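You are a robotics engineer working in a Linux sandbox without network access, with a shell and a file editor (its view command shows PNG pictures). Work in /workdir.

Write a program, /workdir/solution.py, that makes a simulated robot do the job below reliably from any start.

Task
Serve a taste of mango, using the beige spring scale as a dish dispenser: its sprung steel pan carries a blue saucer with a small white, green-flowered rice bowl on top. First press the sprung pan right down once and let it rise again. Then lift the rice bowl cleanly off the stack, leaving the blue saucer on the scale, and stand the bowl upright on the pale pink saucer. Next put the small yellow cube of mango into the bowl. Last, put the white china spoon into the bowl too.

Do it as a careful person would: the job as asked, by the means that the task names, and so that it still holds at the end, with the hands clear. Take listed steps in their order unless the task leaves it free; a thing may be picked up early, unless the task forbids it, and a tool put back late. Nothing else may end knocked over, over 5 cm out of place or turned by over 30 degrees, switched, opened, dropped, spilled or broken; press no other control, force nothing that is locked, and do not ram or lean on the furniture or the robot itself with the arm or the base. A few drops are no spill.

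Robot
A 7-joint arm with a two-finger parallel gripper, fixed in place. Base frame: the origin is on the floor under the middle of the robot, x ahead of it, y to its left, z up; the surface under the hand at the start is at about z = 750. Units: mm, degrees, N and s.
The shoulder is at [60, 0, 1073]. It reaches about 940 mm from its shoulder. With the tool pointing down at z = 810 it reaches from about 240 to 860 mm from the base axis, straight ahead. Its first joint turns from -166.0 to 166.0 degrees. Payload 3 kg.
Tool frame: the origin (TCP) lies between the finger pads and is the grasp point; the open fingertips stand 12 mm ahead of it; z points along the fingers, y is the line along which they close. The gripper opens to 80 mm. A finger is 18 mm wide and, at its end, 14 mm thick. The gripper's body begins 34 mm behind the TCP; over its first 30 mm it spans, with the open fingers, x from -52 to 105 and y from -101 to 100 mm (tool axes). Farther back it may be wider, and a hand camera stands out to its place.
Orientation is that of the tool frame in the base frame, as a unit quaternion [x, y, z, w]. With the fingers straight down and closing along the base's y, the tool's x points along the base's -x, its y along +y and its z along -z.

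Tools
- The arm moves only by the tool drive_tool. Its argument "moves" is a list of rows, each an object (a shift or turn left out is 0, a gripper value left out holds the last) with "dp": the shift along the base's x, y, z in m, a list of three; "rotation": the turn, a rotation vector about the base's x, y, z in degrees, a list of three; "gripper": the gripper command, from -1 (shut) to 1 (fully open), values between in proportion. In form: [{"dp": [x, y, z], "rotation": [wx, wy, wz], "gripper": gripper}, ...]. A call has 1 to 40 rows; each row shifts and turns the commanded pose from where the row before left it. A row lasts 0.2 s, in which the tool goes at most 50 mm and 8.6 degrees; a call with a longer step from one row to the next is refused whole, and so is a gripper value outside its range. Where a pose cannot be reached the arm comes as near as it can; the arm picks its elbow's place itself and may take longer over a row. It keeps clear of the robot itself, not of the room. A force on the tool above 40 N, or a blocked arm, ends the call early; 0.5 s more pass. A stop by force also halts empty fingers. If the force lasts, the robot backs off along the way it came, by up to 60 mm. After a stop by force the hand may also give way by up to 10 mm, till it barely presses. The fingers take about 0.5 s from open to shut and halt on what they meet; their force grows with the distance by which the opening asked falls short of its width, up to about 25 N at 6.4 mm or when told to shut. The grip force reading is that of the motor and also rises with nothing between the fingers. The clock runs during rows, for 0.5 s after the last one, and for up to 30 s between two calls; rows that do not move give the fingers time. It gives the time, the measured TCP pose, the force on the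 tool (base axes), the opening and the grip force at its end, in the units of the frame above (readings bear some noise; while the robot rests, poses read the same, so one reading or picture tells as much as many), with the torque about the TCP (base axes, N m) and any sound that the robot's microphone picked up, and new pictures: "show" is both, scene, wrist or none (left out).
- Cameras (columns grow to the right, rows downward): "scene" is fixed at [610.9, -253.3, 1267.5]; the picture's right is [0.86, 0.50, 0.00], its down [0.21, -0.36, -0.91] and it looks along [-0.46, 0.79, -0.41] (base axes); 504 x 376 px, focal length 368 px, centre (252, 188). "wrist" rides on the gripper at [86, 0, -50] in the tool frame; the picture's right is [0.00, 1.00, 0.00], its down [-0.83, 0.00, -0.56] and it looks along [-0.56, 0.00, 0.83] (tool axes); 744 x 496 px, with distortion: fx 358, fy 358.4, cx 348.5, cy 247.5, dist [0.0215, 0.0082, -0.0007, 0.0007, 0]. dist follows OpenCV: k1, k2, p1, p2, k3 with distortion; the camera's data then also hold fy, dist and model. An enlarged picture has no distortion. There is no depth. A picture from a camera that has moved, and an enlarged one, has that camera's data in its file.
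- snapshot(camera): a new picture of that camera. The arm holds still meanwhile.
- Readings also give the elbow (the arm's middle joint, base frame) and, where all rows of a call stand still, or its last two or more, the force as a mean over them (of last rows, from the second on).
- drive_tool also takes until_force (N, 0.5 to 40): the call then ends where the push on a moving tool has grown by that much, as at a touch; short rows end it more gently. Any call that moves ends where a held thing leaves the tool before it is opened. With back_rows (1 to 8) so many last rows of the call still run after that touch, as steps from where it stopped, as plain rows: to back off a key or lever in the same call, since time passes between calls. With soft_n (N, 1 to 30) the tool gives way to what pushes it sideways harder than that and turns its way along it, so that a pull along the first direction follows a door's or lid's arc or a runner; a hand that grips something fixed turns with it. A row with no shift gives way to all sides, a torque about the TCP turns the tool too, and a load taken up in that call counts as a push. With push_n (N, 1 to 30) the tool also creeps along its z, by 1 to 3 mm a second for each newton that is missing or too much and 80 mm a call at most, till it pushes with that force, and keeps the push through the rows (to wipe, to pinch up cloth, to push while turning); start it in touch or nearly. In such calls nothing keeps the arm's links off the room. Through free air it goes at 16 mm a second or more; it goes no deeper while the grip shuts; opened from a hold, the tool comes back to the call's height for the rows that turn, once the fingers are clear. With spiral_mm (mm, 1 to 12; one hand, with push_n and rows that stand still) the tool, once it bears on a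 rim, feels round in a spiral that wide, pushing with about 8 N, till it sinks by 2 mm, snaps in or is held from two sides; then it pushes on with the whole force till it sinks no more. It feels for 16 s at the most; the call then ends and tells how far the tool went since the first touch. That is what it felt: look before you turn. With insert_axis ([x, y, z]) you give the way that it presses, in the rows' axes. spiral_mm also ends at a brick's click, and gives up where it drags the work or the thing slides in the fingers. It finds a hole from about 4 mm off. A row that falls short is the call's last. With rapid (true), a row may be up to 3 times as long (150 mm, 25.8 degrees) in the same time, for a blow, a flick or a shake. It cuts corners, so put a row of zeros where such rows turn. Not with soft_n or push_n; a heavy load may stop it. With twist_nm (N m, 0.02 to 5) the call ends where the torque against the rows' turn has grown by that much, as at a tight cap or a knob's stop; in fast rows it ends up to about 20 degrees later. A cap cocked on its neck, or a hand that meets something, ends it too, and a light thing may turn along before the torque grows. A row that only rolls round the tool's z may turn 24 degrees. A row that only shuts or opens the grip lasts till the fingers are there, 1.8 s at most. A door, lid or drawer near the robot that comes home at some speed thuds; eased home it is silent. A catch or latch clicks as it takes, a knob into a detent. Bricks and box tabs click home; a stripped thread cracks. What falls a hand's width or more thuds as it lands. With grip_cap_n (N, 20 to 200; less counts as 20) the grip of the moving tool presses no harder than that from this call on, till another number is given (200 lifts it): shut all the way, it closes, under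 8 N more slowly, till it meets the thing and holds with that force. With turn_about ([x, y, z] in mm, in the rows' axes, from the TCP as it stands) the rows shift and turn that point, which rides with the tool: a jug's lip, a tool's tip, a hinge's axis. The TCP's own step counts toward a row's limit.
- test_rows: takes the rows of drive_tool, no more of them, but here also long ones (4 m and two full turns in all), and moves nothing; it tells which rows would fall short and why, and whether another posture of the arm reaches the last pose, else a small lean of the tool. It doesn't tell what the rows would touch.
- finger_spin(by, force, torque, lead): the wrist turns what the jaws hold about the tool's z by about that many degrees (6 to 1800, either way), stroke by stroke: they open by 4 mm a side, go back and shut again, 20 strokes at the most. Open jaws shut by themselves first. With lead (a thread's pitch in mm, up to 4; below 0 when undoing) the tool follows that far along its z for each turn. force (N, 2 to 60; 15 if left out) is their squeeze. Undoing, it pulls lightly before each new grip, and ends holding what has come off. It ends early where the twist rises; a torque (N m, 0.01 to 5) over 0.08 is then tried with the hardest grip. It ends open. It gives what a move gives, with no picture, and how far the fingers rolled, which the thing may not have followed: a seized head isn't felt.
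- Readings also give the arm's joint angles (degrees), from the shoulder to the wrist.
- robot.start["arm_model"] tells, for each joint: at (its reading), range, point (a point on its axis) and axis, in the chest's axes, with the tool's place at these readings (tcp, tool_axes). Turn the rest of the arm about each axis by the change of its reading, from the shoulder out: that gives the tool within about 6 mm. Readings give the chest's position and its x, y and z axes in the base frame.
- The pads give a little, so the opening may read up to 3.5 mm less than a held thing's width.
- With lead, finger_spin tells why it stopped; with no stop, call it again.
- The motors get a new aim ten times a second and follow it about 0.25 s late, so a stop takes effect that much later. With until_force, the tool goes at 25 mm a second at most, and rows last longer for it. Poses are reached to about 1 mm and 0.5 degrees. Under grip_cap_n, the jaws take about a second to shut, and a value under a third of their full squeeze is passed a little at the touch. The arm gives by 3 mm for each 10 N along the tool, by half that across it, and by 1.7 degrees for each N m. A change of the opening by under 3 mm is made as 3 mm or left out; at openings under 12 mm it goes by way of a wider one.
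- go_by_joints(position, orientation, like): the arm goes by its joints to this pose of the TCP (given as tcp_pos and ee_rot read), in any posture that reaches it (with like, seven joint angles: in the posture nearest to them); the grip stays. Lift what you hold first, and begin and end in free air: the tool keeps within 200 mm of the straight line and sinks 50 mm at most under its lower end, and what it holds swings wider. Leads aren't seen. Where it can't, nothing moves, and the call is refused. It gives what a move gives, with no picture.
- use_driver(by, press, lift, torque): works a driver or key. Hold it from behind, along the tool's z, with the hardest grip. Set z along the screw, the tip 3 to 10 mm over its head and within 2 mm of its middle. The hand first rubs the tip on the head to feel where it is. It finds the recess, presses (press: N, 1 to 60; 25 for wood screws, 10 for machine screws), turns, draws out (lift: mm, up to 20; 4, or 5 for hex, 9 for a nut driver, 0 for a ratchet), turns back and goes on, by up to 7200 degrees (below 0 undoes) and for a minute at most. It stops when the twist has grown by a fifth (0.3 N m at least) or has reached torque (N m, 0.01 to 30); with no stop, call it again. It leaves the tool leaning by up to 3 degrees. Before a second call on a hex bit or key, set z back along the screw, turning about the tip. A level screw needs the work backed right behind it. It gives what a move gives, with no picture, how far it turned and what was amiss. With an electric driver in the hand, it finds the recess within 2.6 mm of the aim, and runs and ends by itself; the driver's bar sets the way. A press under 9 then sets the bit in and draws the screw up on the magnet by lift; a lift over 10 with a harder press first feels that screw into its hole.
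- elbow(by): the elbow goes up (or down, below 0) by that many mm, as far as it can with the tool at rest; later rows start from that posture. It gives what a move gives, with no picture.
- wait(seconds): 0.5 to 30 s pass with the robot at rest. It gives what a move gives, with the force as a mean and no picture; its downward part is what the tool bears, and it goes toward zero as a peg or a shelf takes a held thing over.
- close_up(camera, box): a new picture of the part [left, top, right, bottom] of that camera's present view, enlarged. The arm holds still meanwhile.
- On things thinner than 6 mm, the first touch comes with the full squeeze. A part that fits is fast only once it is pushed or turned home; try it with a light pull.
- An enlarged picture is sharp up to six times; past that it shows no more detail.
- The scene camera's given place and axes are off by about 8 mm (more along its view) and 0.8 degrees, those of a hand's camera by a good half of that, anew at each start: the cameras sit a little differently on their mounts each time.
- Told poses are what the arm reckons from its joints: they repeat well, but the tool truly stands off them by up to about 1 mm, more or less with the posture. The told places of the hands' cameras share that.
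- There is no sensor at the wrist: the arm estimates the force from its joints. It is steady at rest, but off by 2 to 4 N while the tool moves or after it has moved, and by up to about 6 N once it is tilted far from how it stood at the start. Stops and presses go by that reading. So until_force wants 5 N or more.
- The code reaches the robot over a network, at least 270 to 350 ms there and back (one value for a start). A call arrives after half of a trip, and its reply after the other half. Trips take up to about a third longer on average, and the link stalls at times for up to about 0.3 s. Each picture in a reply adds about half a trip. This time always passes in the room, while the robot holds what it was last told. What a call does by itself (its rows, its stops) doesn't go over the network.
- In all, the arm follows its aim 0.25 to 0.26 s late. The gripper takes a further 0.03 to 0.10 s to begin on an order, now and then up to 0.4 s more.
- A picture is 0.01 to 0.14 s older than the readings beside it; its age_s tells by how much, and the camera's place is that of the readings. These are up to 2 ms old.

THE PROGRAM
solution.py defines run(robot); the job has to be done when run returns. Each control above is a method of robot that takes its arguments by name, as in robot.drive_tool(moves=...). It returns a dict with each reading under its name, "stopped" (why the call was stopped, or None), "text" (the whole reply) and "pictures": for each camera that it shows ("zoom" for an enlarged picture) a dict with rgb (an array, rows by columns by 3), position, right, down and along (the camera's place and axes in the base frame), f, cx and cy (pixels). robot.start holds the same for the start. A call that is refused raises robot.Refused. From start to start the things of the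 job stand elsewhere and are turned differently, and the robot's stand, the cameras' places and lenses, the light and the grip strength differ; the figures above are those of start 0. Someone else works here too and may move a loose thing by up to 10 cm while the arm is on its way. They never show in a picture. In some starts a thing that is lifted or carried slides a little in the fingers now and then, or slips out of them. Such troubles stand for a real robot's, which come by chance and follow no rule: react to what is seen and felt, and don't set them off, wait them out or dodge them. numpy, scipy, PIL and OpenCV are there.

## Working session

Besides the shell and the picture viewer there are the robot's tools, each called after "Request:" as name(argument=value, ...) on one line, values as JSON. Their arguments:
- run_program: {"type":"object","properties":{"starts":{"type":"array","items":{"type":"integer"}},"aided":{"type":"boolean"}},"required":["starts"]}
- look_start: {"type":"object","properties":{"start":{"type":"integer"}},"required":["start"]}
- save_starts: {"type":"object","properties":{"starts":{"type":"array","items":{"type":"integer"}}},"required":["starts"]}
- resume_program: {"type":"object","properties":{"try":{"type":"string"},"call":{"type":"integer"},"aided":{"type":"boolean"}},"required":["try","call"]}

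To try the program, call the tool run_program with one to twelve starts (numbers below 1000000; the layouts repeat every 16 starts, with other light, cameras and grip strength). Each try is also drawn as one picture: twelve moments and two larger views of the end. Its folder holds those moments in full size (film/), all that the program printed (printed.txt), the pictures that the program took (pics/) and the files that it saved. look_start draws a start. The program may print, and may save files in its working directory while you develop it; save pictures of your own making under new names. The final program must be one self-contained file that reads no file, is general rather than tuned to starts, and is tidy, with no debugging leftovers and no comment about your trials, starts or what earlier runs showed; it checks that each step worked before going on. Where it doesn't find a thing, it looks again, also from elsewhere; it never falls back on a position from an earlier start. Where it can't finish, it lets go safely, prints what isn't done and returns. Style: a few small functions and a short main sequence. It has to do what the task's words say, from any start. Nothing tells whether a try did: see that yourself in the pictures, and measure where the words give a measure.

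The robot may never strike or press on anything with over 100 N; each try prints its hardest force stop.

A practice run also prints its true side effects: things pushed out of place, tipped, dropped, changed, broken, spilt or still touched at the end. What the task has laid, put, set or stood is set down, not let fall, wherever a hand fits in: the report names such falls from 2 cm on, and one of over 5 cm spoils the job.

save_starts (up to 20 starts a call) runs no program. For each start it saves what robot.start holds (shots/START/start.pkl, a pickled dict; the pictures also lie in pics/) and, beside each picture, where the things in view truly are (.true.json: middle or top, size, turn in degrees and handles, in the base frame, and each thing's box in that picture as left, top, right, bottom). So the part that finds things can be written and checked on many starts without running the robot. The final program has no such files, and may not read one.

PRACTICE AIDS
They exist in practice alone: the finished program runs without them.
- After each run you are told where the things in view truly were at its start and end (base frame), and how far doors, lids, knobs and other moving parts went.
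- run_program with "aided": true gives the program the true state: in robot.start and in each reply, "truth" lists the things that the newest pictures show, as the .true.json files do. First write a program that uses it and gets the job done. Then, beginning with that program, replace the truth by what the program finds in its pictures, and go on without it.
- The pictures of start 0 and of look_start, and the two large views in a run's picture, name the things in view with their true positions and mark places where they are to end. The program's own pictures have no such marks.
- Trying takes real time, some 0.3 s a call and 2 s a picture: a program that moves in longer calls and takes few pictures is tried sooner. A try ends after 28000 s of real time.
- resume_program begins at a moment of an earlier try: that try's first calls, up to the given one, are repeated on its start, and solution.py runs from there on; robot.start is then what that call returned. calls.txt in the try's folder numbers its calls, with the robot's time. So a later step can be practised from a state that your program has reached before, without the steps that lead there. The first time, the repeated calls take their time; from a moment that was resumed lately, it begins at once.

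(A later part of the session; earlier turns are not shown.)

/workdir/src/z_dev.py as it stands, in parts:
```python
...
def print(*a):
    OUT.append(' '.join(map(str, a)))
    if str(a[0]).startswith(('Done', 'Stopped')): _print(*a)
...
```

View /workdir/v/a.png

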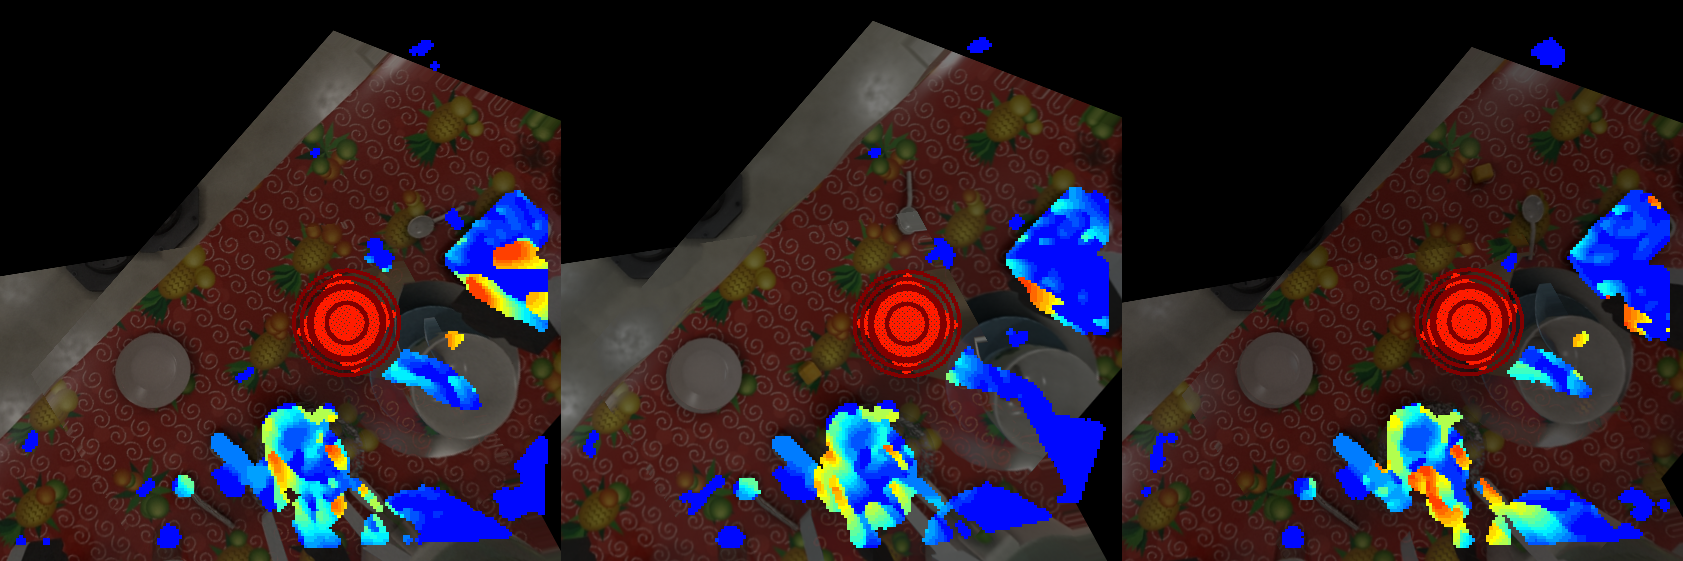

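Request:
run_program(starts=[7,12])

```text
start 7: the program ran to its end; ended at 381 s after 168 calls; force stops 0; side effects: bowl sink9 is still touched; picture: runs/008_start7/film.png
truly, at the start (base frame, mm): spring scale pan middle [389.0, 672.0, 951.0], slid to 2.2 (shut 0.0, open 22.0); green-flowered rice bowl middle [389.0, 672.0, 979.0], turned -135.0 degrees; melamine saucer middle [487.0, 298.0, 761.0], turned 89.0 degrees; mango piece middle [142.0, 713.0, 762.0], turned 6.0 degrees; china spoon middle [53.0, 675.0, 757.0], turned -76.0 degrees; melamine saucer middle [389.0, 672.0, 958.0], turned -135.0 degrees
truly, at the end (base frame, mm): spring scale pan middle [389.0, 672.0, 952.0], slid to 0.6 (shut 0.0, open 22.0); green-flowered rice bowl middle [270.0, 398.0, 1190.0], turned 161.0 degrees; melamine saucer middle [488.0, 298.0, 761.0], turned 88.0 degrees; mango piece middle [268.0, 397.0, 1178.0], turned -60.0 degrees; china spoon middle [53.0, 675.0, 757.0], turned -76.0 degrees; melamine saucer middle [389.0, 672.0, 960.0], turned -135.0 degrees
truly, parts that move: spring scale pan slides from 0 (shut) to 22 (open) mm: 2.2 at the start, 0.6 to 22 on the way, 0.6 at the end; spring scale needle turns from 0 (shut) to 360 (open) degrees: 35.2 at the start, 35.2 to 356.4 on the way, 35.2 at the end; salad spinner crank turns from 0 (shut) to 360 (open) degrees: 0 at the start, 0 to 0 on the way, 0 at the end
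Stopped, as the mango was not found. Not done: put the mango into the bowl; put the spoon into the bowl.
['== is_served bowl: False', '== located bowl [484.8 298.1 750.    0.    0.    0. ]', '== is_served bowl: False', '== located bowl [483.1 292.9 750.    0.    0.    0. ]', '== is_served bowl: False', '== located bowl [486.6 295.7 750.    0.    0.    0. ]', '== is_served mango: False']

start 12: the program ran to its end; ended at 414 s after 189 calls; force stops 0; side effects: none; picture: runs/008_start12/film.png
truly, at the start (base frame, mm): spring scale pan middle [389.0, 601.0, 951.0], slid to 2.2 (shut 0.0, open 22.0); green-flowered rice bowl middle [389.0, 601.0, 979.0], turned -135.0 degrees; melamine saucer middle [478.0, 216.0, 761.0], turned -106.0 degrees; mango piece middle [301.0, 658.0, 762.0], turned 146.0 degrees; china spoon middle [179.0, 771.0, 757.0], turned -65.0 degrees; melamine saucer middle [389.0, 601.0, 958.0], turned -135.0 degrees
truly, at the end (base frame, mm): spring scale pan middle [383.0, 591.0, 952.0], slid to 0.6 (shut 0.0, open 22.0); green-flowered rice bowl middle [480.0, 211.0, 782.0], turned -133.0 degrees; melamine saucer middle [477.0, 219.0, 761.0], turned -107.0 degrees; mango piece middle [301.0, 658.0, 762.0], turned 146.0 degrees; china spoon middle [179.0, 771.0, 757.0], turned -65.0 degrees; melamine saucer middle [385.0, 594.0, 960.0], turned -138.0 degrees; spring scale middle [383.0, 591.0, 833.0], turned -136.0 degrees
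truly, parts that move: spring scale pan slides from 0 (shut) to 22 (open) mm: 2.2 at the start, 0.6 to 19.7 on the way, 0.6 at the end; spring scale needle turns from 0 (shut) to 360 (open) degrees: 35.2 at the start, 35.2 to 318.6 on the way, 35.3 at the end; salad spinner crank turns from 0 (shut) to 360 (open) degrees: 0 at the start, 0 to 0 on the way, 0 at the end; salad spinner lid turns from 0 (shut) to 100 (open) degrees: -0 at the start, -0 to -0 on the way, -0 at the end
Stopped, as the bowl kept going astray. Not done: stand the bowl on the pink saucer; put the mango into the bowl; put the spoon into the bowl.
['== is_served bowl: False', '== located bowl [479.9 216.7 750.    0.    0.    0. ]', '== is_served bowl: False', '== located bowl [472.  215.8 750.    0.    0.    0. ]', '== is_served bowl: False', '== located bowl [477.3 219.7 750.    0.    0.    0. ]', '== is_served bowl: False', '== located bowl [477.1 214.3 750.    0.    0.    0. ]', '== is_served bowl: False', '== located bowl [471.9 220.3 750.    0.    0.    0. ]', '== is_served bowl: False']
```

```bash
cd /workdir; ls runs/008_start7 runs/008_start12; cut -c1-230 runs/008_start7/out.txt | head -130
```

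```text
runs/008_start12:
calls.txt
film
film.png
log.pkl
out.txt
pics
printed.txt
solution.py

runs/008_start7:
calls.txt
film
film.png
log.pkl
out.txt
pics
printed.txt
solution.py
  search stack: [373.3 672.9 750.    0. ] 0.31; [367.7 680.5 750.    0. ] 0.30
  search stack: 
t4.8 go(1) [ 276.5  498.4 1230.    61.     0.     0. ] err [-0.5  0.8 -0.8] F [0.8, 1.1, -0.3] gap 80.1 0.2 q [38 -4 27 99  2 84  4]  
look #0
  search stack: [397.1 671.6 750.    0. ] 0.33; [415.3 698.4 750.    0. ] 0.15
t9.2 go(1) [ 497.1  257.8 1190.    71.4   15.     0. ] err [ 1.2 -1.3 -0.3] F [-0.1, 1.7, 0.3] gap 80.1 0.0 q [ 24  -2  10 102  -8  92 -37]  
look #1
t12.2 go(1) [ 272.5  395.1 1190.    29.4   10.     0. ] err [-1.   1.5 -0.1] F [1.0, 1.9, -0.2] gap 80.1 0.1 q [ 31 -16  25 115  10  89  25]  
look #2
t17.0 go(1) [ 238.2  572.4 1190.   144.4   15.     0. ] err [-0.5 -0.7  0. ] F [1.4, 1.2, -0.7] gap 80.1 0.1 q [ 44  13  38  87 -21  90 -62]  
look #3
t21.0 go(1) [   5.8  560.  1190.    49.4   15.     0. ] err [ 0.5 -0.7 -0.3] F [0.3, 0.7, -0.1] gap 80.1 0.1 q [58  9 37 90  5 93 46]  
look #4
  search stack: [389.  672.2 750.    0. ] 0.37; [407.4 698.3 750.    0. ] 0.14
  search stack: 
  search stack: [387.8 671.2 750.    0. ] 0.34; [390.  674.6 750.    0. ] 0.29
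  search stack: [388.4 670.8 750.    0. ] 0.31; [369.8 644.8 750.    0. ] 0.13
  search stack: 
  search saucer: [486.3 297.6 750.    0. ] 0.33; [825.7 759.7 750.    0. ] 0.29
  search saucer: [486.5 296.2 750.    0. ] 1.01; [273.1 903.8 750.    0. ] 0.26
  search saucer: [485.8 296.8 750.    0. ] 1.01; [396.6  86.6 750.    0. ] 0.26
  search saucer: [479.6 769.2 750.    0. ] 0.31; [457.8 763.2 750.    0. ] 0.30
  search saucer: [-253.3  706.7  750.     0. ] 0.26; [140.5 327.5 750.    0. ] 0.19
  search mango: [141.5 712.9 750.    7. ] 0.55; [826.3 459.2 750.   82.6] 0.20
  search mango: [141.4 712.3 750.    8.2] 0.38; [143.7 931.5 750.  138.4] 0.30
  search mango: [141.1 712.8 750.    7.1] 0.60; [281.4 340.8 750.   45.9] 0.22
  search mango: [141.5 712.9 750.    7.1] 0.60; [280.6 352.9 750.   53.6] 0.20
  search mango: [141.5 712.9 750.    6.3] 0.52; [121.5 948.  750.   47.1] 0.23
  search spoon: [ 60.2 641.1 750.  284.1] 0.92; [709.5 349.5 750.  226.8] 0.57
  search spoon: [ 59.4 640.9 750.  285.2] 0.87; [707.2 345.4 750.  229.6] 0.58
  search spoon: [ 59.8 641.1 750.  283.6] 0.92; [709.  347.5 750.  227.2] 0.58
  search spoon: [ 59.8 640.4 750.  284.5] 0.92; [305.6 939.8 750.  312.1] 0.51
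  search spoon: [ 60.8 640.4 750.  283.5] 0.91; [ 206.3 1048.   750.   148.4] 0.45
SURVEY [ 3.6 -4.2  2.1  0.2 -0.5 -0.1] {'saucer': array([486.5, 296.2, 750. ,   0. ,   0. ,   0. ]), 'mango': array([141.5, 712.9, 750. ,   7.1,   0. ,   0. ]), 'spoon': array([ 60.2, 641.1, 750. , 284.1,   0. ,   0. ]), 'stack': 
grip 0.0: 0.0 21.7
t55.0 go(5) [ 340.9  589.1 1059.    59.9  -20.     0. ] err [ 0.4 -0.  -0.1] F [0.5, 0.5, -0.2] gap 0.0 21.7 q [ 42  11  24 114 -10  36  12]  
t58.7 go(1) [340.9 589.1 987.   59.9 -20.    0. ] err [ 0.6  0.1 -0.1] F [1.0, 0.3, 0.6] gap 0.0 21.8 q [ 46  16  19 118 -13  27  14]  
t61.2 go(1) [340.9 589.1 964.   59.9 -20.    0. ] err [-0.2 -0.2  5.3] F [1.0, -1.9, 10.0] gap 0.0 22.1 q [ 47  18  18 118 -15  25  15]  
t62.2 go(1) [340.7 588.9 967.8  60.  -19.9   0.4] err [0.2 0.1 0.5] F [0.1, -2.2, 12.0] gap 0.0 22.4 q [ 47  18  18 118 -15  25  15]  
press 10.7 11.4
t63.2 go(1) [340.9 589.  966.8  60.  -19.9   0.4] err [-0.2 -0.2  0.8] F [-0.1, -2.8, 12.5] gap 0.0 21.7 q [ 47  18  18 118 -15  25  15]  
press 11.4 11.9
t64.3 go(1) [340.7 588.8 966.1  60.  -19.9   0.4] err [ 0.2 -0.1  0.6] F [0.2, -2.4, 12.9] gap 0.0 21.7 q [ 47  18  18 118 -15  25  15]  
press 12.3 12.3
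t65.3 go(1) [340.9 588.7 965.2  60.  -19.9   0.4] err [-0.2  0.2  0.2] F [-1.1, -3.5, 14.9] gap 0.0 22.3 q [ 47  18  18 118 -15  25  15]  
press 13.6 14.3
t66.4 go(1) [340.7 588.9 963.9  60.  -20.    0.3] err [-0.1  0.   0.8] F [-0.5, -3.2, 15.8] gap 0.0 21.9 q [ 47  19  18 118 -15  25  15]  
press 14.3 15.200000000000001
t67.4 go(1) [340.6 588.9 963.2  60.  -20.    0.3] err [0.1 0.  0.5] F [-0.7, -4.0, 16.5] gap 0.0 21.9 q [ 47  19  18 118 -15  25  15]  
press 15.3 15.9
t68.4 go(1) [340.7 588.9 962.2  60.  -20.    0.3] err [0.  0.2 1. ] F [-0.3, -3.6, 17.0] gap 0.0 22.0 q [ 47  19  18 118 -15  24  16]  
press 15.8 16.4
t69.5 go(1) [340.7 589.1 961.7  60.  -20.    0.3] err [-0.1 -0.1  0.3] F [-1.2, -4.8, 18.1] gap 0.0 21.9 q [ 47  19  18 118 -15  24  16]  
press 17.0 17.5
t70.6 go(1) [340.6 589.  960.5  60.  -20.    0.3] err [-0.1  0.1  0.6] F [-0.9, -5.1, 18.7] gap 0.0 21.6 q [ 47  19  18 118 -15  24  16]  
press 17.9 18.099999999999998
t71.6 go(1) [340.5 589.1 959.6  60.  -20.    0.3] err [ 0.2 -0.1  0.4] F [-0.5, -6.6, 19.8] gap 0.0 22.1 q [ 47  19  18 118 -16  24  16]  
press 19.0 19.2
t72.6 go(1) [340.7 589.  958.5  60.1 -20.2   0.3] err [0.  0.  1.1] F [-0.9, -7.4, 21.5] gap 0.0 21.8 q [ 47  19  18 118 -16  24  16]  
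press 19.4 20.9
t73.7 go(1) [340.7 589.  958.1  60.1 -20.2   0.3] err [0.  0.  1.5] F [-1.1, -8.0, 24.7] gap 0.0 21.9 q [ 47  19  18 118 -16  24  16]  
press 19.4 24.099999999999998
t76.1 go(1) [340.9 589.1 989.   59.9 -20.    0. ] err [ -0.4   0.1 -12.3] F [1.4, -1.2, 3.4] gap 0.0 21.9 q [ 47  17  18 118 -15  27  16]  
t77.8 go(1) [ 340.9  589.1 1069.    59.9  -20.     0. ] err [-0.2 -0.4 -1. ] F [-0.7, 0.3, -1.0] gap 0.0 22.3 q [ 45  10  21 114  -9  38  11]  
grip 34.0: 33.9 0.1
choose [347.9 695.9 995.   60.    0.  -15. ] gap [12.2]
t82.4 go(5) [ 347.9  695.9 1070.    60.     0.   -15. ] err [ 0.  -0.2  0.2] F [-0.6, -0.1, -0.7] gap 33.9 0.0 q [ 63  46  16  52 -26  88  16]  
look #5
  search bowl: [388.1 671.3 951.    0. ] 0.94; [360.8 658.3 951.    0. ] 0.23
choose [346.9 695.1 995.   60.    0.  -15. ] gap [11.9]
t84.8 go(1) [ 346.9  695.1 1070.    60.     0.   -15. ] err [-0.   0.   0.3] F [-0.4, -0.7, -1.4] gap 33.9 0.1 q [ 64  46  16  50 -26  89  17]  
t88.9 go(1) [346.9 695.1 995.   60.    0.  -15. ] err [ 0.6  0.3 -0.8] F [0.4, 0.8, -0.4] gap 33.9 0.0 q [ 62  46  15  61 -26  78  20]  
grip 0.0: 5.6 27.8
t93.4 go(1) [ 346.9  695.1 1070.    60.     0.   -15. ] err [-0.6  0.1 -1. ] F [-1.0, 0.4, -2.5] gap 5.6 28.0 q [ 64  46  15  50 -26  89  17]  
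== pick bowl: True
choose [446.  320.2 797.6  59.8   0.1 -15.1] gap [19.4]
t99.7 go(5) [446.  320.2 872.6  59.8   0.1 -15.1] err [-0.6  0.8  0.3] F [1.3, 0.7, -1.5] gap 5.6 27.9 q [ 35  11   6 139 -33  29  10]  
look #6
  search saucer: [485.4 296.6 750.    0. ] 0.68; [576.5 335.8 750.    0. ] 0.14
held [ 9.7  6.2 -4.3  0.  -1.8  0.4] 0.19063423815422148
choose [444.8 320.5 797.6  59.8   0.1 -15.1] gap [19.4]
t102.2 go(1) [444.8 320.5 872.6  59.8   0.1 -15.1] err [0.5 0.3 0.4] F [1.2, 0.8, -1.3] gap 5.6 27.8 q [ 35  11   6 139 -33  29  10]  
t105.6 go(1) [444.8 320.5 811.6  59.8   0.1 -15.1] err [ 0.2 -0.   0.3] F [1.2, 0.0, -1.5] gap 5.6 27.6 q [ 37  20   2 137 -42  23  18]  
t108.5 go(1) [444.8 320.5 791.6  59.8   0.1 -15.1] err [-0.3  1.   7. ] F [0.5, 0.1, -0.6] gap 5.6 28.3 q [ 38  23   1 136 -44  22  20] stopped in row 10: the force on the tool changed by as much as was asked; the commanded pose n
grip 27.6: 27.4 0.1
t112.7 go(1) [444.5 320.7 873.6  59.9   0.3 -15.5] err [ 0.3 -0.2 -0.3] F [0.4, 0.2, -0.8] gap 27.4 0.1 q [ 35  11   6 139 -34  30  10]  
== put bowl: True
look #7
  search bowl: [484.6 297.7 754.    0. ] 0.88; [462.5 285.7 754.    0. ] 0.23
  search saucer: [518.3 317.5 750.    0. ] 0.46; [485.9 296.9 750.    0. ] 0.35
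== is_served bowl: False
grip 34.0: 33.6 0.1
t119.2 go(5) [ 494.7  262.4 1190.    71.9   15.     0. ] err [-0.1 -0.1 -0.9] F [1.1, 0.4, -0.2] gap 33.6 0.0 q [ 31  -2   4 102  -8  93 -36]  
look #8
t122.4 go(5) [ 268.8  397.7 1190.    29.9   10.     0. ] err [-1.   0.1  0.5] F [2.2, 0.3, 0.3] gap 33.6 0.0 q [ 39 -16  19 115   9  88  26]  
look #9
t127.6 go(5) [ 232.8  574.6 1190.   144.9   15.     0. ] err [0.3 0.1 0.1] F [0.4, 0.6, 0.2] gap 33.6 0.0 q [ 50  13  32  86 -20  90 -62]  
look #10
t132.1 go(5) [   0.6  560.  1190.    49.9   15.     0. ] err [-0.2 -0.1  0. ] F [0.7, 1.8, 0.4] gap 33.6 0.1 q [63  9 32 90  6 93 45]  
look #11
  search bowl: [484.8 298.1 750.    0. ] 0.98; [857.5 333.5 750.    0. ] 0.55
  search bowl: [486.7 296.5 750.    0. ] 0.78; [377.7 128.7 750.    0. ] 0.32
  search bowl: [-110.2  809.5  750.     0. ] 0.32; [200.3 953.8 750.    0. ] 0.26
  search bowl: [  77. 1097.  750.    0.] 0.27; [423.4 635.7 750.    0. ] 0.24
== located bowl [484.8 298.1 750.    0.    0.    0. ]
choose [520.1 266.3 794.   48.    0.   15. ] gap [7.2]
t143.7 go(5) [520.1 266.3 869.   48.    0.   15. ] err [-1.1  0.2 -0.5] F [1.3, 1.3, 1.1] gap 33.6 0.0 q [ 36  18  -9 126  24  44 -39]  
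look #12
  search bowl: [483.1 304.  750.    0. ] 0.49; [481.8 273.5 750.    0. ] 0.37
choose [518.4 272.2 794.   48.    0.   15. ] gap [9.3]
t145.9 go(1) [518.4 272.2 869.   48.    0.   15. ] err [ 0.4 -0.  -0.1] F [2.0, 2.5, 0.0] gap 33.6 0.0 q [ 36  18  -8 126  25  44 -39]  
t149.8 go(1) [518.4 272.2 794.   48.    0.   15. ] err [ 0.5 -0.1  0.6] F [1.9, 2.8, 0.7] gap 33.6 0.0 q [ 34  28  -5 124  29  36 -44]  
grip 0.0: 2.8 28.0
t154.2 go(1) [518.4 272.2 869.   48.    0.   15. ] err [ 0.2 -0.8 -0.1] F [2.3, -0.5, -3.1] gap 2.8 28.2 q [ 35  18  -7 126  24  44 -39]  
== pick bowl: True
choose [520.8 264.8 798.2  47.9   0.   15. ] gap [20.7]
t156.1 go(5) [520.8 264.8 873.2  47.9   0.   15. ] err [-0.3  0.5  0.5] F [0.8, 2.2, -0.8] gap 2.8 28.9 q [ 34  18  -8 126  24  44 -39]  
look #13
  search saucer: [486.6 296.6 750.    0. ] 0.67
held [-5.6  3.7  2.9  0.  -0.2  2.1] 0.26681408669459505
choose [522.  264.9 798.2  47.9   0.   15. ] gap [20.7]
t158.4 go(1) [522.  264.9 873.2  47.9   0.   15. ] err [ 0.4 -0.6 -0.1] F [0.7, 2.2, -0.6] gap 2.8 28.8 q [ 34  18  -8 126  24  44 -39]  
t161.9 go(1) [522.  264.9 812.2  47.9   0.   15. ] err [ 0.8 -0.2  0.1] F [2.1, 0.4, -1.1] gap 2.8 27.7 q [ 35  26  -7 125  29  38 -44]  
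t165.2 go(1) [522.  264.9 792.2  47.9   0.   15. ] err [-0.5 -0.5  1.8] F [0.9, 2.1, 1.4] gap 2.8 27.8 q [ 34  28  -6 125  30  36 -45] stopped in row 11: the force on the tool changed by as much as was asked; the commanded pose no
grip 24.8: 24.9 0.1
t169.6 go(1) [521.5 264.4 869.1  47.9  -0.   15.1] err [-0.2  0.1 -0.1] F [1.5, 1.0, 0.0] gap 24.9 0.0 q [ 35  18  -8 126  25  44 -40]  
== put bowl: True
look #14
  search bowl: [483.1 292.7 754.    0. ] 0.82; [482.2 273.4 754.    0. ] 0.21
  search saucer: [490.5 324.2 750.    0. ] 0.36; [486.6 296.6 750.    0. ] 0.32
```

```bash
cd /workdir; cat > sheet.py <<'E'
import sys,pickle,cv2,numpy as np
d=sys.argv[1]; L=pickle.load(open(f'runs/{d}/log.pkl','rb')); ims=[]
for i in map(int,sys.argv[2:]):
    im=cv2.imdecode(L[i][2]['rgb'],1); cv2.putText(im,str(i),(5,25),0,0.9,(0,255,0),2); ims.append(im)
n=2 if len(ims)>1 else 1
while len(ims)%n: ims.append(ims[0]*0)
cv2.imwrite('v/a.png',np.vstack([np.hstack(ims[i:i+n]) for i in range(0,len(ims),n)]))
E
python3 sheet.py 008_start7 5 6 7 12; grep -n "look #\|^==" runs/008_start7/out.txt | tail -22 | tr '\n' ' '; echo; awk '/is_served bowl: True/{f=1} f' runs/008_start7/out.txt | cut -c1-170 | head -75
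```

```text
180:look #25 185:== located bowl [486.6 295.7 750.    0.    0.    0. ] 188:look #26 195:== pick bowl: True 198:look #27 207:== put bowl: True 208:look #28 211:== is_served bowl: True 215:look #29 225:== pick mango: True 228:look #30 236:== put mango: True 237:look #31 239:== is_served mango: False 242:look #32 244:look #33 246:look #34 248:look #35 254:look #36 256:look #37 258:look #38 260:look #39 
== is_served bowl: True
grip 48.0: 47.9 0.0
choose [141.5 712.9 769.   97.1   0.    0. ] gap [27.3]
t292.7 go(8) [141.5 712.9 844.   97.1   0.    0. ] err [-0.3 -0.6 -0.2] F [1.1, 2.6, -0.4] gap 47.9 0.1 q [ 72  46  15  85 -14  51  -6]  
look #29
  search mango: [140.9 713.4 750.    5.9] 0.68
choose [140.9 713.4 769.   95.9   0.    0. ] gap [27.4]
t295.2 go(1) [140.9 713.4 844.   95.9   0.    0. ] err [0.7 0.5 0.4] F [0.6, 0.8, -0.2] gap 47.9 0.0 q [ 72  46  14  85 -14  50  -5]  
t299.3 go(1) [140.9 713.4 769.   95.9   0.    0. ] err [0.4 0.4 0.1] F [1.0, 0.5, 1.3] gap 47.9 0.1 q [ 73  55  13  82 -15  46  -4]  
grip 40.0: 39.8 0.1
grip 36.9: 37.0 0.0
grip 33.8: 33.9 0.0
grip 30.7: 31.9 3.2
t307.8 go(1) [140.9 713.4 844.   95.9   0.    0. ] err [ 0.8 -0.   0.1] F [1.5, -0.4, -0.7] gap 31.9 2.5 q [ 71  47  15  84 -14  51  -5]  
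== pick mango: True
choose [483.  297.9 780.   96.    0.    0. ] gap [40.]
t316.2 go(8) [483.  297.9 855.   96.    0.    0. ] err [-0.4 -0.7 -0.6] F [0.8, 1.4, -2.1] gap 31.9 3.0 q [ 31  16   4 134  -2  30 -60]  
look #30
  search bowl: [482.4 297.4 754.    0. ] 0.53
choose [482.4 297.6 780.   96.    0.    0. ] gap [40.]
t318.5 go(1) [482.4 297.6 855.   96.    0.    0. ] err [-0.1 -0.5  0.8] F [0.3, 0.6, -1.3] gap 31.9 2.8 q [ 31  16   4 134  -2  30 -60]  
t321.9 go(1) [482.4 297.6 794.   96.    0.    0. ] err [-0.3  0.1 -0.9] F [0.6, 1.7, 1.0] gap 31.9 2.9 q [ 32  25   3 133  -4  22 -57]  
t324.1 go(1) [482.4 297.6 780.   96.    0.    0. ] err [0.1 0.2 1.1] F [1.9, 0.7, 2.8] gap 31.9 3.0 q [ 31  27   4 132  -4  21 -58]  
grip 37.9: 34.7 0.1
t328.0 go(1) [482.6 298.  855.8  95.9  -0.3   0.2] err [-0.9 -0.5 -1.1] F [1.2, 0.5, -0.2] gap 34.7 0.0 q [ 30  16   5 134  -3  30 -59]  
== put mango: True
look #31
  search bowl: [449.  354.2 754.    0. ] 0.16; [482.  351.9 754.    0. ] 0.16
== is_served mango: False
grip 48.0: 38.6 0.2
t339.2 go(5) [ 494.7  262.4 1190.    71.9   15.     0. ] err [ 0.5  0.  -1. ] F [0.9, 1.1, 0.1] gap 38.6 0.1 q [ 26  -2   9 102  -9  92 -37]  
look #32
t342.6 go(5) [ 268.8  397.7 1190.    29.9   10.     0. ] err [0.1 0.  0.6] F [3.3, 1.2, -0.9] gap 38.9 0.1 q [ 33 -16  23 115  10  89  25]  
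look #33
t347.7 go(5) [ 232.8  574.6 1190.   144.9   15.     0. ] err [ 0.3 -0.1  0. ] F [1.8, -0.1, -2.3] gap 38.9 0.1 q [ 46  13  36  86 -21  91 -62]  
look #34
t351.6 go(5) [   0.6  560.  1190.    49.9   15.     0. ] err [0.4 0.  0. ] F [1.7, 0.8, -2.7] gap 38.9 0.1 q [60  9 36 90  5 93 46]  
look #35
  search mango: [143.3 931.5 750.  136.3] 0.30; [294.6 344.7 750.   76.8] 0.24
  search mango: [425.7 506.  750.  120.1] 0.23; [150.7 922.6 750.  122.3] 0.23
  search mango: [285.2 351.5 750.   67.8] 0.20; [354.8 957.2 750.   40.1] 0.20
  search mango: [856.2 596.6 750.  102.9] 0.32; [833.8 589.5 750.   94.4] 0.21
t360.4 go(5) [ 464.7  232.4 1240.    91.9    7.     0. ] err [-0.3  0.2 -0.3] F [0.9, 0.7, -2.6] gap 39.2 0.0 q [ 38 -14  -5 109  -7  89 -58]  
look #36
t363.6 go(5) [ 238.8  367.7 1240.    49.9    2.     0. ] err [-0.9  0.6  0. ] F [1.4, 0.6, -2.3] gap 39.2 0.0 q [ 44 -26  16 119   7  89   8]  
look #37
t368.3 go(5) [ 202.8  544.6 1240.   164.9    7.     0. ] err [-0.3  0.5  0.7] F [1.4, 1.2, -1.6] gap 39.5 0.1 q [ 57   1  21  92  -8  87 -87]  
look #38
t372.7 go(5) [ -29.4  530.  1240.    69.9    7.     0. ] err [ 0.3 -0.7 -0.2] F [1.4, 0.5, -2.1] gap 39.5 0.1 q [66  0 32 92  3 94 28]  
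look #39
  search mango: [286.1 337.8 750.   51.4] 0.22; [811.6 601.8 750.  103.2] 0.17
  search mango: [282.7 341.9 750.   46.6] 0.26; [828.6 456.1 750.  163. ] 0.24
  search mango: [279.3 353.1 750.   54.3] 0.19; [ -19.8 1066.8  750.    63.8] 0.17
  search mango: [266.9 354.5 750.   53.5] 0.23; [228.8 612.4 750.   42.1] 0.18
Stopped, as the mango was not found. Not done: put the mango into the bowl; put the spoon into the bowl.
t380.4 go(5) [ 268.8  397.7 1190.    29.9   10.     0. ] err [0.8 0.1 0.1] F [1.6, 1.2, -1.7] gap 39.8 0.0 q [ 50 -15   9 116   7  88  28]  
```

View /workdir/v/a.png

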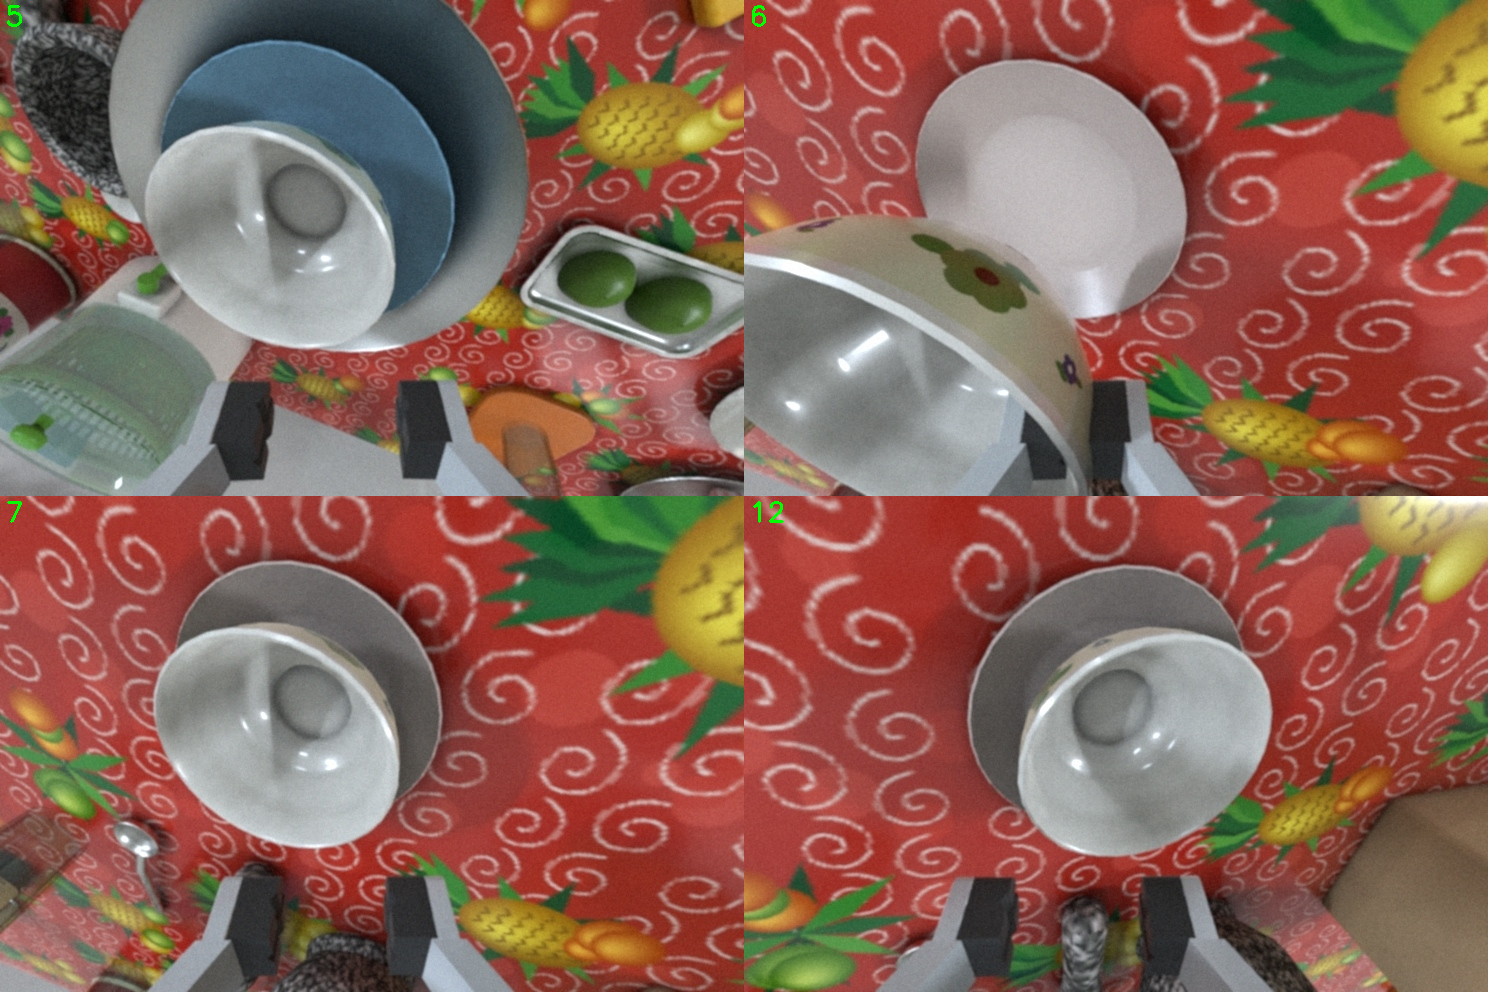

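```bash
cd /workdir; awk '/^SURVEY/{f=1} f' runs/008_start12/out.txt | cut -c1-170 | head -62
```

```text
SURVEY [ 2.5  2.1 -1.1 -0.3  0.1  0. ] {'saucer': array([477.2, 217.2, 750. ,   0. ,   0. ,   0. ]), 'mango': array([299.3, 658. , 750. , 146. ,   0. ,   0. ]), 'spoon': 
grip 0.0: 0.0 17.9
t55.2 go(5) [ 336.4  522.2 1059.    57.2  -20.     0. ] err [ 0.4 -0.3 -0.8] F [1.4, 0.2, 1.7] gap 0.0 18.3 q [ 64   0  -2 128  -3  33   8]  
t59.0 go(1) [336.4 522.2 987.   57.2 -20.    0. ] err [-0.1 -0.1  1.3] F [1.1, -0.8, 1.3] gap 0.0 17.8 q [ 63   6  -1 131  -4  23   9]  
t61.6 go(1) [336.4 522.2 964.   57.2 -20.    0. ] err [1.4 2.2 5.2] F [1.5, 3.7, 9.9] gap 0.0 18.4 q [ 63   9  -1 131  -5  20   8]  
t62.7 go(1) [337.8 524.4 967.7  57.6 -20.4  -0.2] err [-0.5  0.3  1. ] F [2.2, 5.3, 11.2] gap 0.0 17.7 q [ 63   9  -1 131  -5  20   9]  
press 10.3 9.899999999999999
t63.8 go(1) [337.3 524.7 967.2  57.7 -20.5  -0.2] err [0.4 0.  0.4] F [2.2, 4.5, 12.2] gap 0.0 18.5 q [ 63   9  -1 131  -5  20   9]  
press 11.4 10.899999999999999
t64.8 go(1) [337.7 524.7 966.1  57.7 -20.5  -0.2] err [-0.2  0.1 -0.1] F [2.6, 6.0, 12.2] gap 0.0 18.1 q [ 63   9  -1 131  -5  19   9]  
press 13.0 10.899999999999999
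t65.9 go(1) [337.5 524.8 964.5  57.6 -20.6  -0.1] err [ 0.6 -0.2  0.9] F [2.8, 6.2, 12.7] gap 0.0 17.6 q [ 63   9  -1 132  -5  19   9]  
press 13.6 11.399999999999999
t67.1 go(1) [338.1 524.6 963.9  57.6 -20.6  -0.1] err [-0.5  0.5 -0.4] F [2.3, 4.3, 13.4] gap 0.0 17.9 q [ 63   9  -1 132  -5  19   9]  
press 15.5 12.1
t68.1 go(1) [337.6 525.1 962.   57.6 -20.5  -0.2] err [ 0.  -0.3  0.5] F [2.5, 4.2, 13.3] gap 0.0 17.9 q [ 63   9  -1 132  -5  19   9]  
press 16.5 12.0
t69.3 go(1) [337.6 524.8 961.   57.6 -20.6  -0.1] err [ 0.4 -0.5  0.4] F [3.1, 5.1, 14.4] gap 0.0 18.3 q [ 63  10  -1 132  -5  18   9]  
press 17.6 13.1
t70.4 go(1) [338.  524.3 959.9  57.6 -20.6  -0.1] err [-0.7  0.   0. ] F [3.8, 5.1, 13.6] gap 0.0 18.3 q [ 63  10  -1 132  -5  18   9]  
press 19.1 12.299999999999999
t71.5 go(1) [337.3 524.3 958.4  57.6 -20.6  -0.1] err [0.6 1.1 0.6] F [3.4, 6.3, 16.4] gap 0.0 18.5 q [ 63  10  -1 132  -5  18   9]  
press 20.0 15.099999999999998
t72.6 go(1) [337.9 525.4 957.5  57.6 -20.7  -0.2] err [-0.2 -0.4  0.6] F [2.2, 4.6, 15.2] gap 0.0 17.5 q [ 63  10  -1 132  -5  18   9]  
press 20.9 13.899999999999999
t73.8 go(1) [337.7 525.  956.6  57.6 -20.7  -0.2] err [0.2 0.4 0.4] F [2.4, 5.9, 16.9] gap 0.0 17.8 q [ 63  10  -1 132  -5  18   9]  
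press 22.0 15.599999999999998
t74.8 go(1) [337.9 525.4 955.5  57.6 -20.7  -0.2] err [0.  0.  0.4] F [3.2, 4.9, 17.5] gap 0.0 17.3 q [ 63  10  -1 132  -5  18   9]  
press 23.1 16.2
t76.0 go(1) [337.9 525.4 954.4  57.7 -20.8  -0.3] err [-0.1 -0.1  0.2] F [3.0, 4.6, 18.6] gap 0.0 17.9 q [ 63  10  -1 132  -5  17   9]  
press 24.4 17.3
t78.7 go(1) [336.4 522.2 989.   57.2 -20.    0. ] err [ -1.5  -2.7 -10.7] F [-0.5, 0.6, -0.1] gap 0.0 18.1 q [ 62   7   0 131  -4  23   8]  
t80.4 go(1) [ 336.4  522.2 1069.    57.2  -20.     0. ] err [ 0.2 -0.2  0.8] F [0.3, -0.2, 0.5] gap 0.0 18.2 q [ 62  -1   1 126  -2  35   7]  
grip 34.0: 34.0 0.1
choose [429.5 579.1 995.   60.    0.   15. ] gap [12.2]
t84.9 go(5) [ 429.5  579.1 1070.    60.     0.    15. ] err [-0.3 -0.3 -0.3] F [-1.4, 0.0, -0.2] gap 34.0 0.0 q [ 57  26  -4  83  17  73 -12]  
look #5
  search bowl: [383.4 596.5 951.    0. ] 0.94; [383.4 596.5 951.    0. ] 0.94
choose [424.6 620.3 995.  120.    0.   15. ] gap [15.9]
t90.4 go(5) [ 424.6  620.3 1070.   120.     0.    15. ] err [0.7 0.6 0.8] F [-1.2, -0.5, -1.8] gap 34.0 0.0 q [ 55  51   5  40   3 103 -61]  
look #6
  search bowl: [382.6 596.1 951.    0. ] 1.01; [408.7 586.3 951.    0. ] 0.22
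choose [423.7 619.9 995.  120.    0.   15. ] gap [16.5]
t92.9 go(1) [ 423.7  619.9 1070.   120.     0.    15. ] err [-0.7 -0.4 -1.1] F [1.0, -0.5, 0.0] gap 34.0 0.0 q [ 55  50   5  42   4 102 -60]  
t96.8 go(1) [423.7 619.9 995.  120.    0.   15. ] err [-0.9 -0.4  0.3] F [-1.6, -1.6, 0.7] gap 34.0 0.0 q [ 55  47   5  57   3  89 -62]  
grip 0.0: 3.8 23.5
t101.3 go(1) [ 423.7  619.9 1070.   120.     0.    15. ] err [ 1.1 -0.5  0.1] F [0.6, -0.6, -3.3] gap 3.8 22.8 q [ 55  50   6  41   3 102 -61]  
== pick bowl: True
choose [517.3 240.7 798.5 119.9  -0.   15.1] gap [21.3]
t107.6 go(5) [517.3 240.7 873.5 119.9  -0.   15.1] err [ 0.1 -0.3  0.2] F [0.7, 0.0, -1.2] gap 2.9 23.3 q [ 35  19  -7 122   2  54 -94]  
look #7
  search saucer: [476.6 217.9 750.    0. ] 0.67; [363.2 246.9 750.    0. ] 0.15
held [-3.8  0.1 -0.5  0.   1.2  3.1] 0.4718425595416098
choose [519.6 243.7 798.6 120.    3.2  15.6] gap [19.5]
t110.3 go(1) [519.6 243.7 873.6 120.    3.2  15.6] err [-0.6 -0.  -0.5] F [-1.5, -1.4, -2.1] gap 2.9 22.4 q [ 37  20  -8 121  -1  54 -90]  
t113.7 go(1) [519.6 243.7 812.6 120.    3.2  15.6] err [ 0.2 -0.  -0.1] F [-0.6, -2.0, -2.1] gap 2.9 23.3 q [ 36  27  -7 121   0  48 -90]  
t116.4 go(1) [519.6 243.7 792.6 120.    3.2  15.6] err [-0.3 -0.1  6. ] F [-0.4, -0.3, -0.6] gap 2.9 23.4 q [ 37  29  -8 120   1  47 -91] stopped in row 9: the force on t
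grip 24.9: 25.0 0.1
t120.5 go(1) [519.3 243.6 873.7 120.    3.1  15.9] err [-0.3  0.3  0.4] F [0.2, -0.1, -1.7] gap 25.0 0.1 q [ 35  20  -6 121  -2  55 -90]  
== put bowl: True
look #8
  search bowl: [479.  216.9 754.    0. ] 0.95; [498.1 209.2 754.    0. ] 0.32
```

```bash
cd /workdir; python3 - <<'E'
import json
t=json.load(open('shots/12/pics/000_scene.true.json'))
for x in (t if isinstance(t,list) else t['things']): print(x)
E
cat tv.py | head -30; cat explib.py | head -40
```

```text
{'name': 'spring scale pan', 'centre': [389.0, 601.0, 951.0], 'moves': 'slides', 'axis': [0.0, 0.0, -1.0], 'now': 2.2, 'shut_open': [0.0, 22.0], 'box': [137, 174, 228, 207]}
{'name': 'green-flowered rice bowl', 'centre': [389.0, 601.0, 979.0], 'size': [108.0, 103.0, 56.0], 'yaw': -135.0, 'tilt': 0, 'foot_top_z': [951.0, 1007.0], 'box': [158, 162, 206, 195]}
{'name': 'melamine saucer', 'centre': [478.0, 216.0, 761.0], 'size': [140.0, 133.0, 22.0], 'yaw': -106.0, 'tilt': 0, 'foot_top_z': [750.0, 772.0], 'box': [312, 237, 366, 264]}
{'name': 'mango piece', 'centre': [301.0, 658.0, 762.0], 'size': [32.0, 28.0, 24.0], 'yaw': 146.0, 'tilt': 0, 'foot_top_z': [750.0, 774.0], 'box': [145, 272, 163, 289]}
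{'name': 'china spoon', 'centre': [179.0, 771.0, 757.0], 'size': [125.0, 42.0, 15.0], 'yaw': -65.0, 'tilt': 0, 'foot_top_z': [750.0, 765.0], 'box': [51, 300, 115, 321]}
{'name': 'melamine saucer', 'centre': [389.0, 601.0, 958.0], 'size': [150.0, 143.0, 22.0], 'yaw': -135.0, 'tilt': 0, 'foot_top_z': [947.0, 969.0], 'box': [150, 177, 215, 200]}
import pickle,json,time,sys,glob
exec(open('src/a_head.py').read()+open('src/b_vision.py').read())
np.set_printoptions(precision=1,suppress=True,linewidth=200)
def truth(s):
    T=json.load(open(f'shots/{s%16}/pics/000_scene.true.json'))['things']; g=lambda n:min([t for t in T if n in t['name']],key=lambda t:t['centre'][2])
    f=lambda t:pose_at([*t['centre'][:2],TABLE],t['yaw'])
    sp=f(g('china')); sp[:3]+=36*unit(sp[3])
    return dict(stack=f(g('bowl')),saucer=f(g('saucer')),mango=f(g('mango')),spoon=sp)
def rep(views,th,c,reach,t):
    out=[]
    for v in views:
        F=search(v,th,c,reach); ok=[f for f in F if apart(f[0],t)<(12 if len(views)>1 else 60)]; bad=[f for f in F if apart(f[0],t)>=(12 if len(views)>1 else 60)]
        out.append((f'{ok[0][1]:.2f} ({ok[0][0][0]-t[0]:4.1f},{ok[0][0][1]-t[1]:4.1f})' if ok else ' '*16)+(f' x{bad[0][1]:.2f}' if bad else '      '))
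    return ' | '.join(out)
if __name__=='__main__':
  for s in map(int,sys.argv[1:]):
    st,L=pickle.load(open(f'data/survey_{s}.pkl','rb')); T=truth(s)
    views=[View(l[3]) for l in L]; c=.75*T['stack']; c[2]=TABLE
    t0=time.time(); m=calibrate(views,grid(c,520,1.5)); print(s,'mount',m,round(time.time()-t0,1))
    t0=time.time(); print('  scene',rep([View(st['pictures']['scene'])],STACK,np.array([0,0,TABLE]),950,T['stack']),round(time.time()-t0,1))
    for n,th in (('stack',STACK),('saucer',SAUCER),('mango',MANGO),('spoon',SPOON)):
        t0=time.time(); print(f'  {n:6}',rep(views,th,c,520,T[n]),round(time.time()-t0,1))
import pickle
import numpy as np
from scipy.spatial.transform import Rotation as Rot

DOWN = Rot.from_quat([0, 1, 0, 0])
def orient(heading, pitch=0, roll=0):
    return Rot.from_euler('ZYX', [heading, pitch, roll], degrees=True) * DOWN

class Arm:
    def __init__(s, robot):
        s.robot = robot; s.last = robot.start; s.log = []
    @property
    def pos(s): return np.array(s.last['tcp_pos'], float)
    @property
    def rot(s): return Rot.from_quat(s.last['ee_rot'])
    def go(s, pos, rot=None, grip=None, step=45, **kw):
        rot = s.rot if rot is None else rot
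        d = np.array(pos) - s.pos
        w = (rot * s.rot.inv()).as_rotvec(degrees=True)
        n = int(max(1, np.ceil(np.linalg.norm(d) / step), np.ceil(np.linalg.norm(w) / 8)))
        row = {'dp': list(d / n / 1000), 'rotation': list(w / n)}
        if grip is not None: row['gripper'] = grip / 40 - 1
        s.last = s.robot.drive_tool(moves=[row] * n, **kw)
        print('go', np.round(pos), 'err', np.round(s.pos - pos, 1), round(np.degrees((rot * s.rot.inv()).magnitude()), 2), (s.last['stopped'] or '')[:50], 'F', s.last['ft_force'], 'gap', s.last['finger_gap'], s.last['gripper_force'])
    def snap(s, tag, cam='wrist'):
        r = s.robot.snapshot(camera=cam)
        s.log.append((tag, s.pos, s.rot.as_quat(), r['pictures'][cam], r.get('truth')))
        return r['pictures'][cam]
    def zoom(s, tag, p, pt, half, cam='wrist'):
        v = np.array(pt) - p['position']; z = v @ p['along']
        u = p['cx'] + p['f'] * (v @ p['right']) / z; w = p['cy'] + p['f'] * (v @ p['down']) / z
        h = half * p['f'] / z
        H, W = p['rgb'].shape[:2]
        r = s.robot.close_up(camera=cam, box=[int(max(0, u - h)), int(max(0, w - h)), int(min(W, u + h)), int(min(H, w + h))])
        s.log.append((tag, s.pos, s.rot.as_quat(), r['pictures']['zoom'], r.get('truth')))
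    def look(s, pt, dist, heading, pitch=0):
        R = orient(heading, pitch)
        s.go(np.array(pt) - R.apply(np.array([86, 0, -50]) + dist * np.array([-.5636, 0, .8261])), R)

    def grip(s, w, **kw):
```

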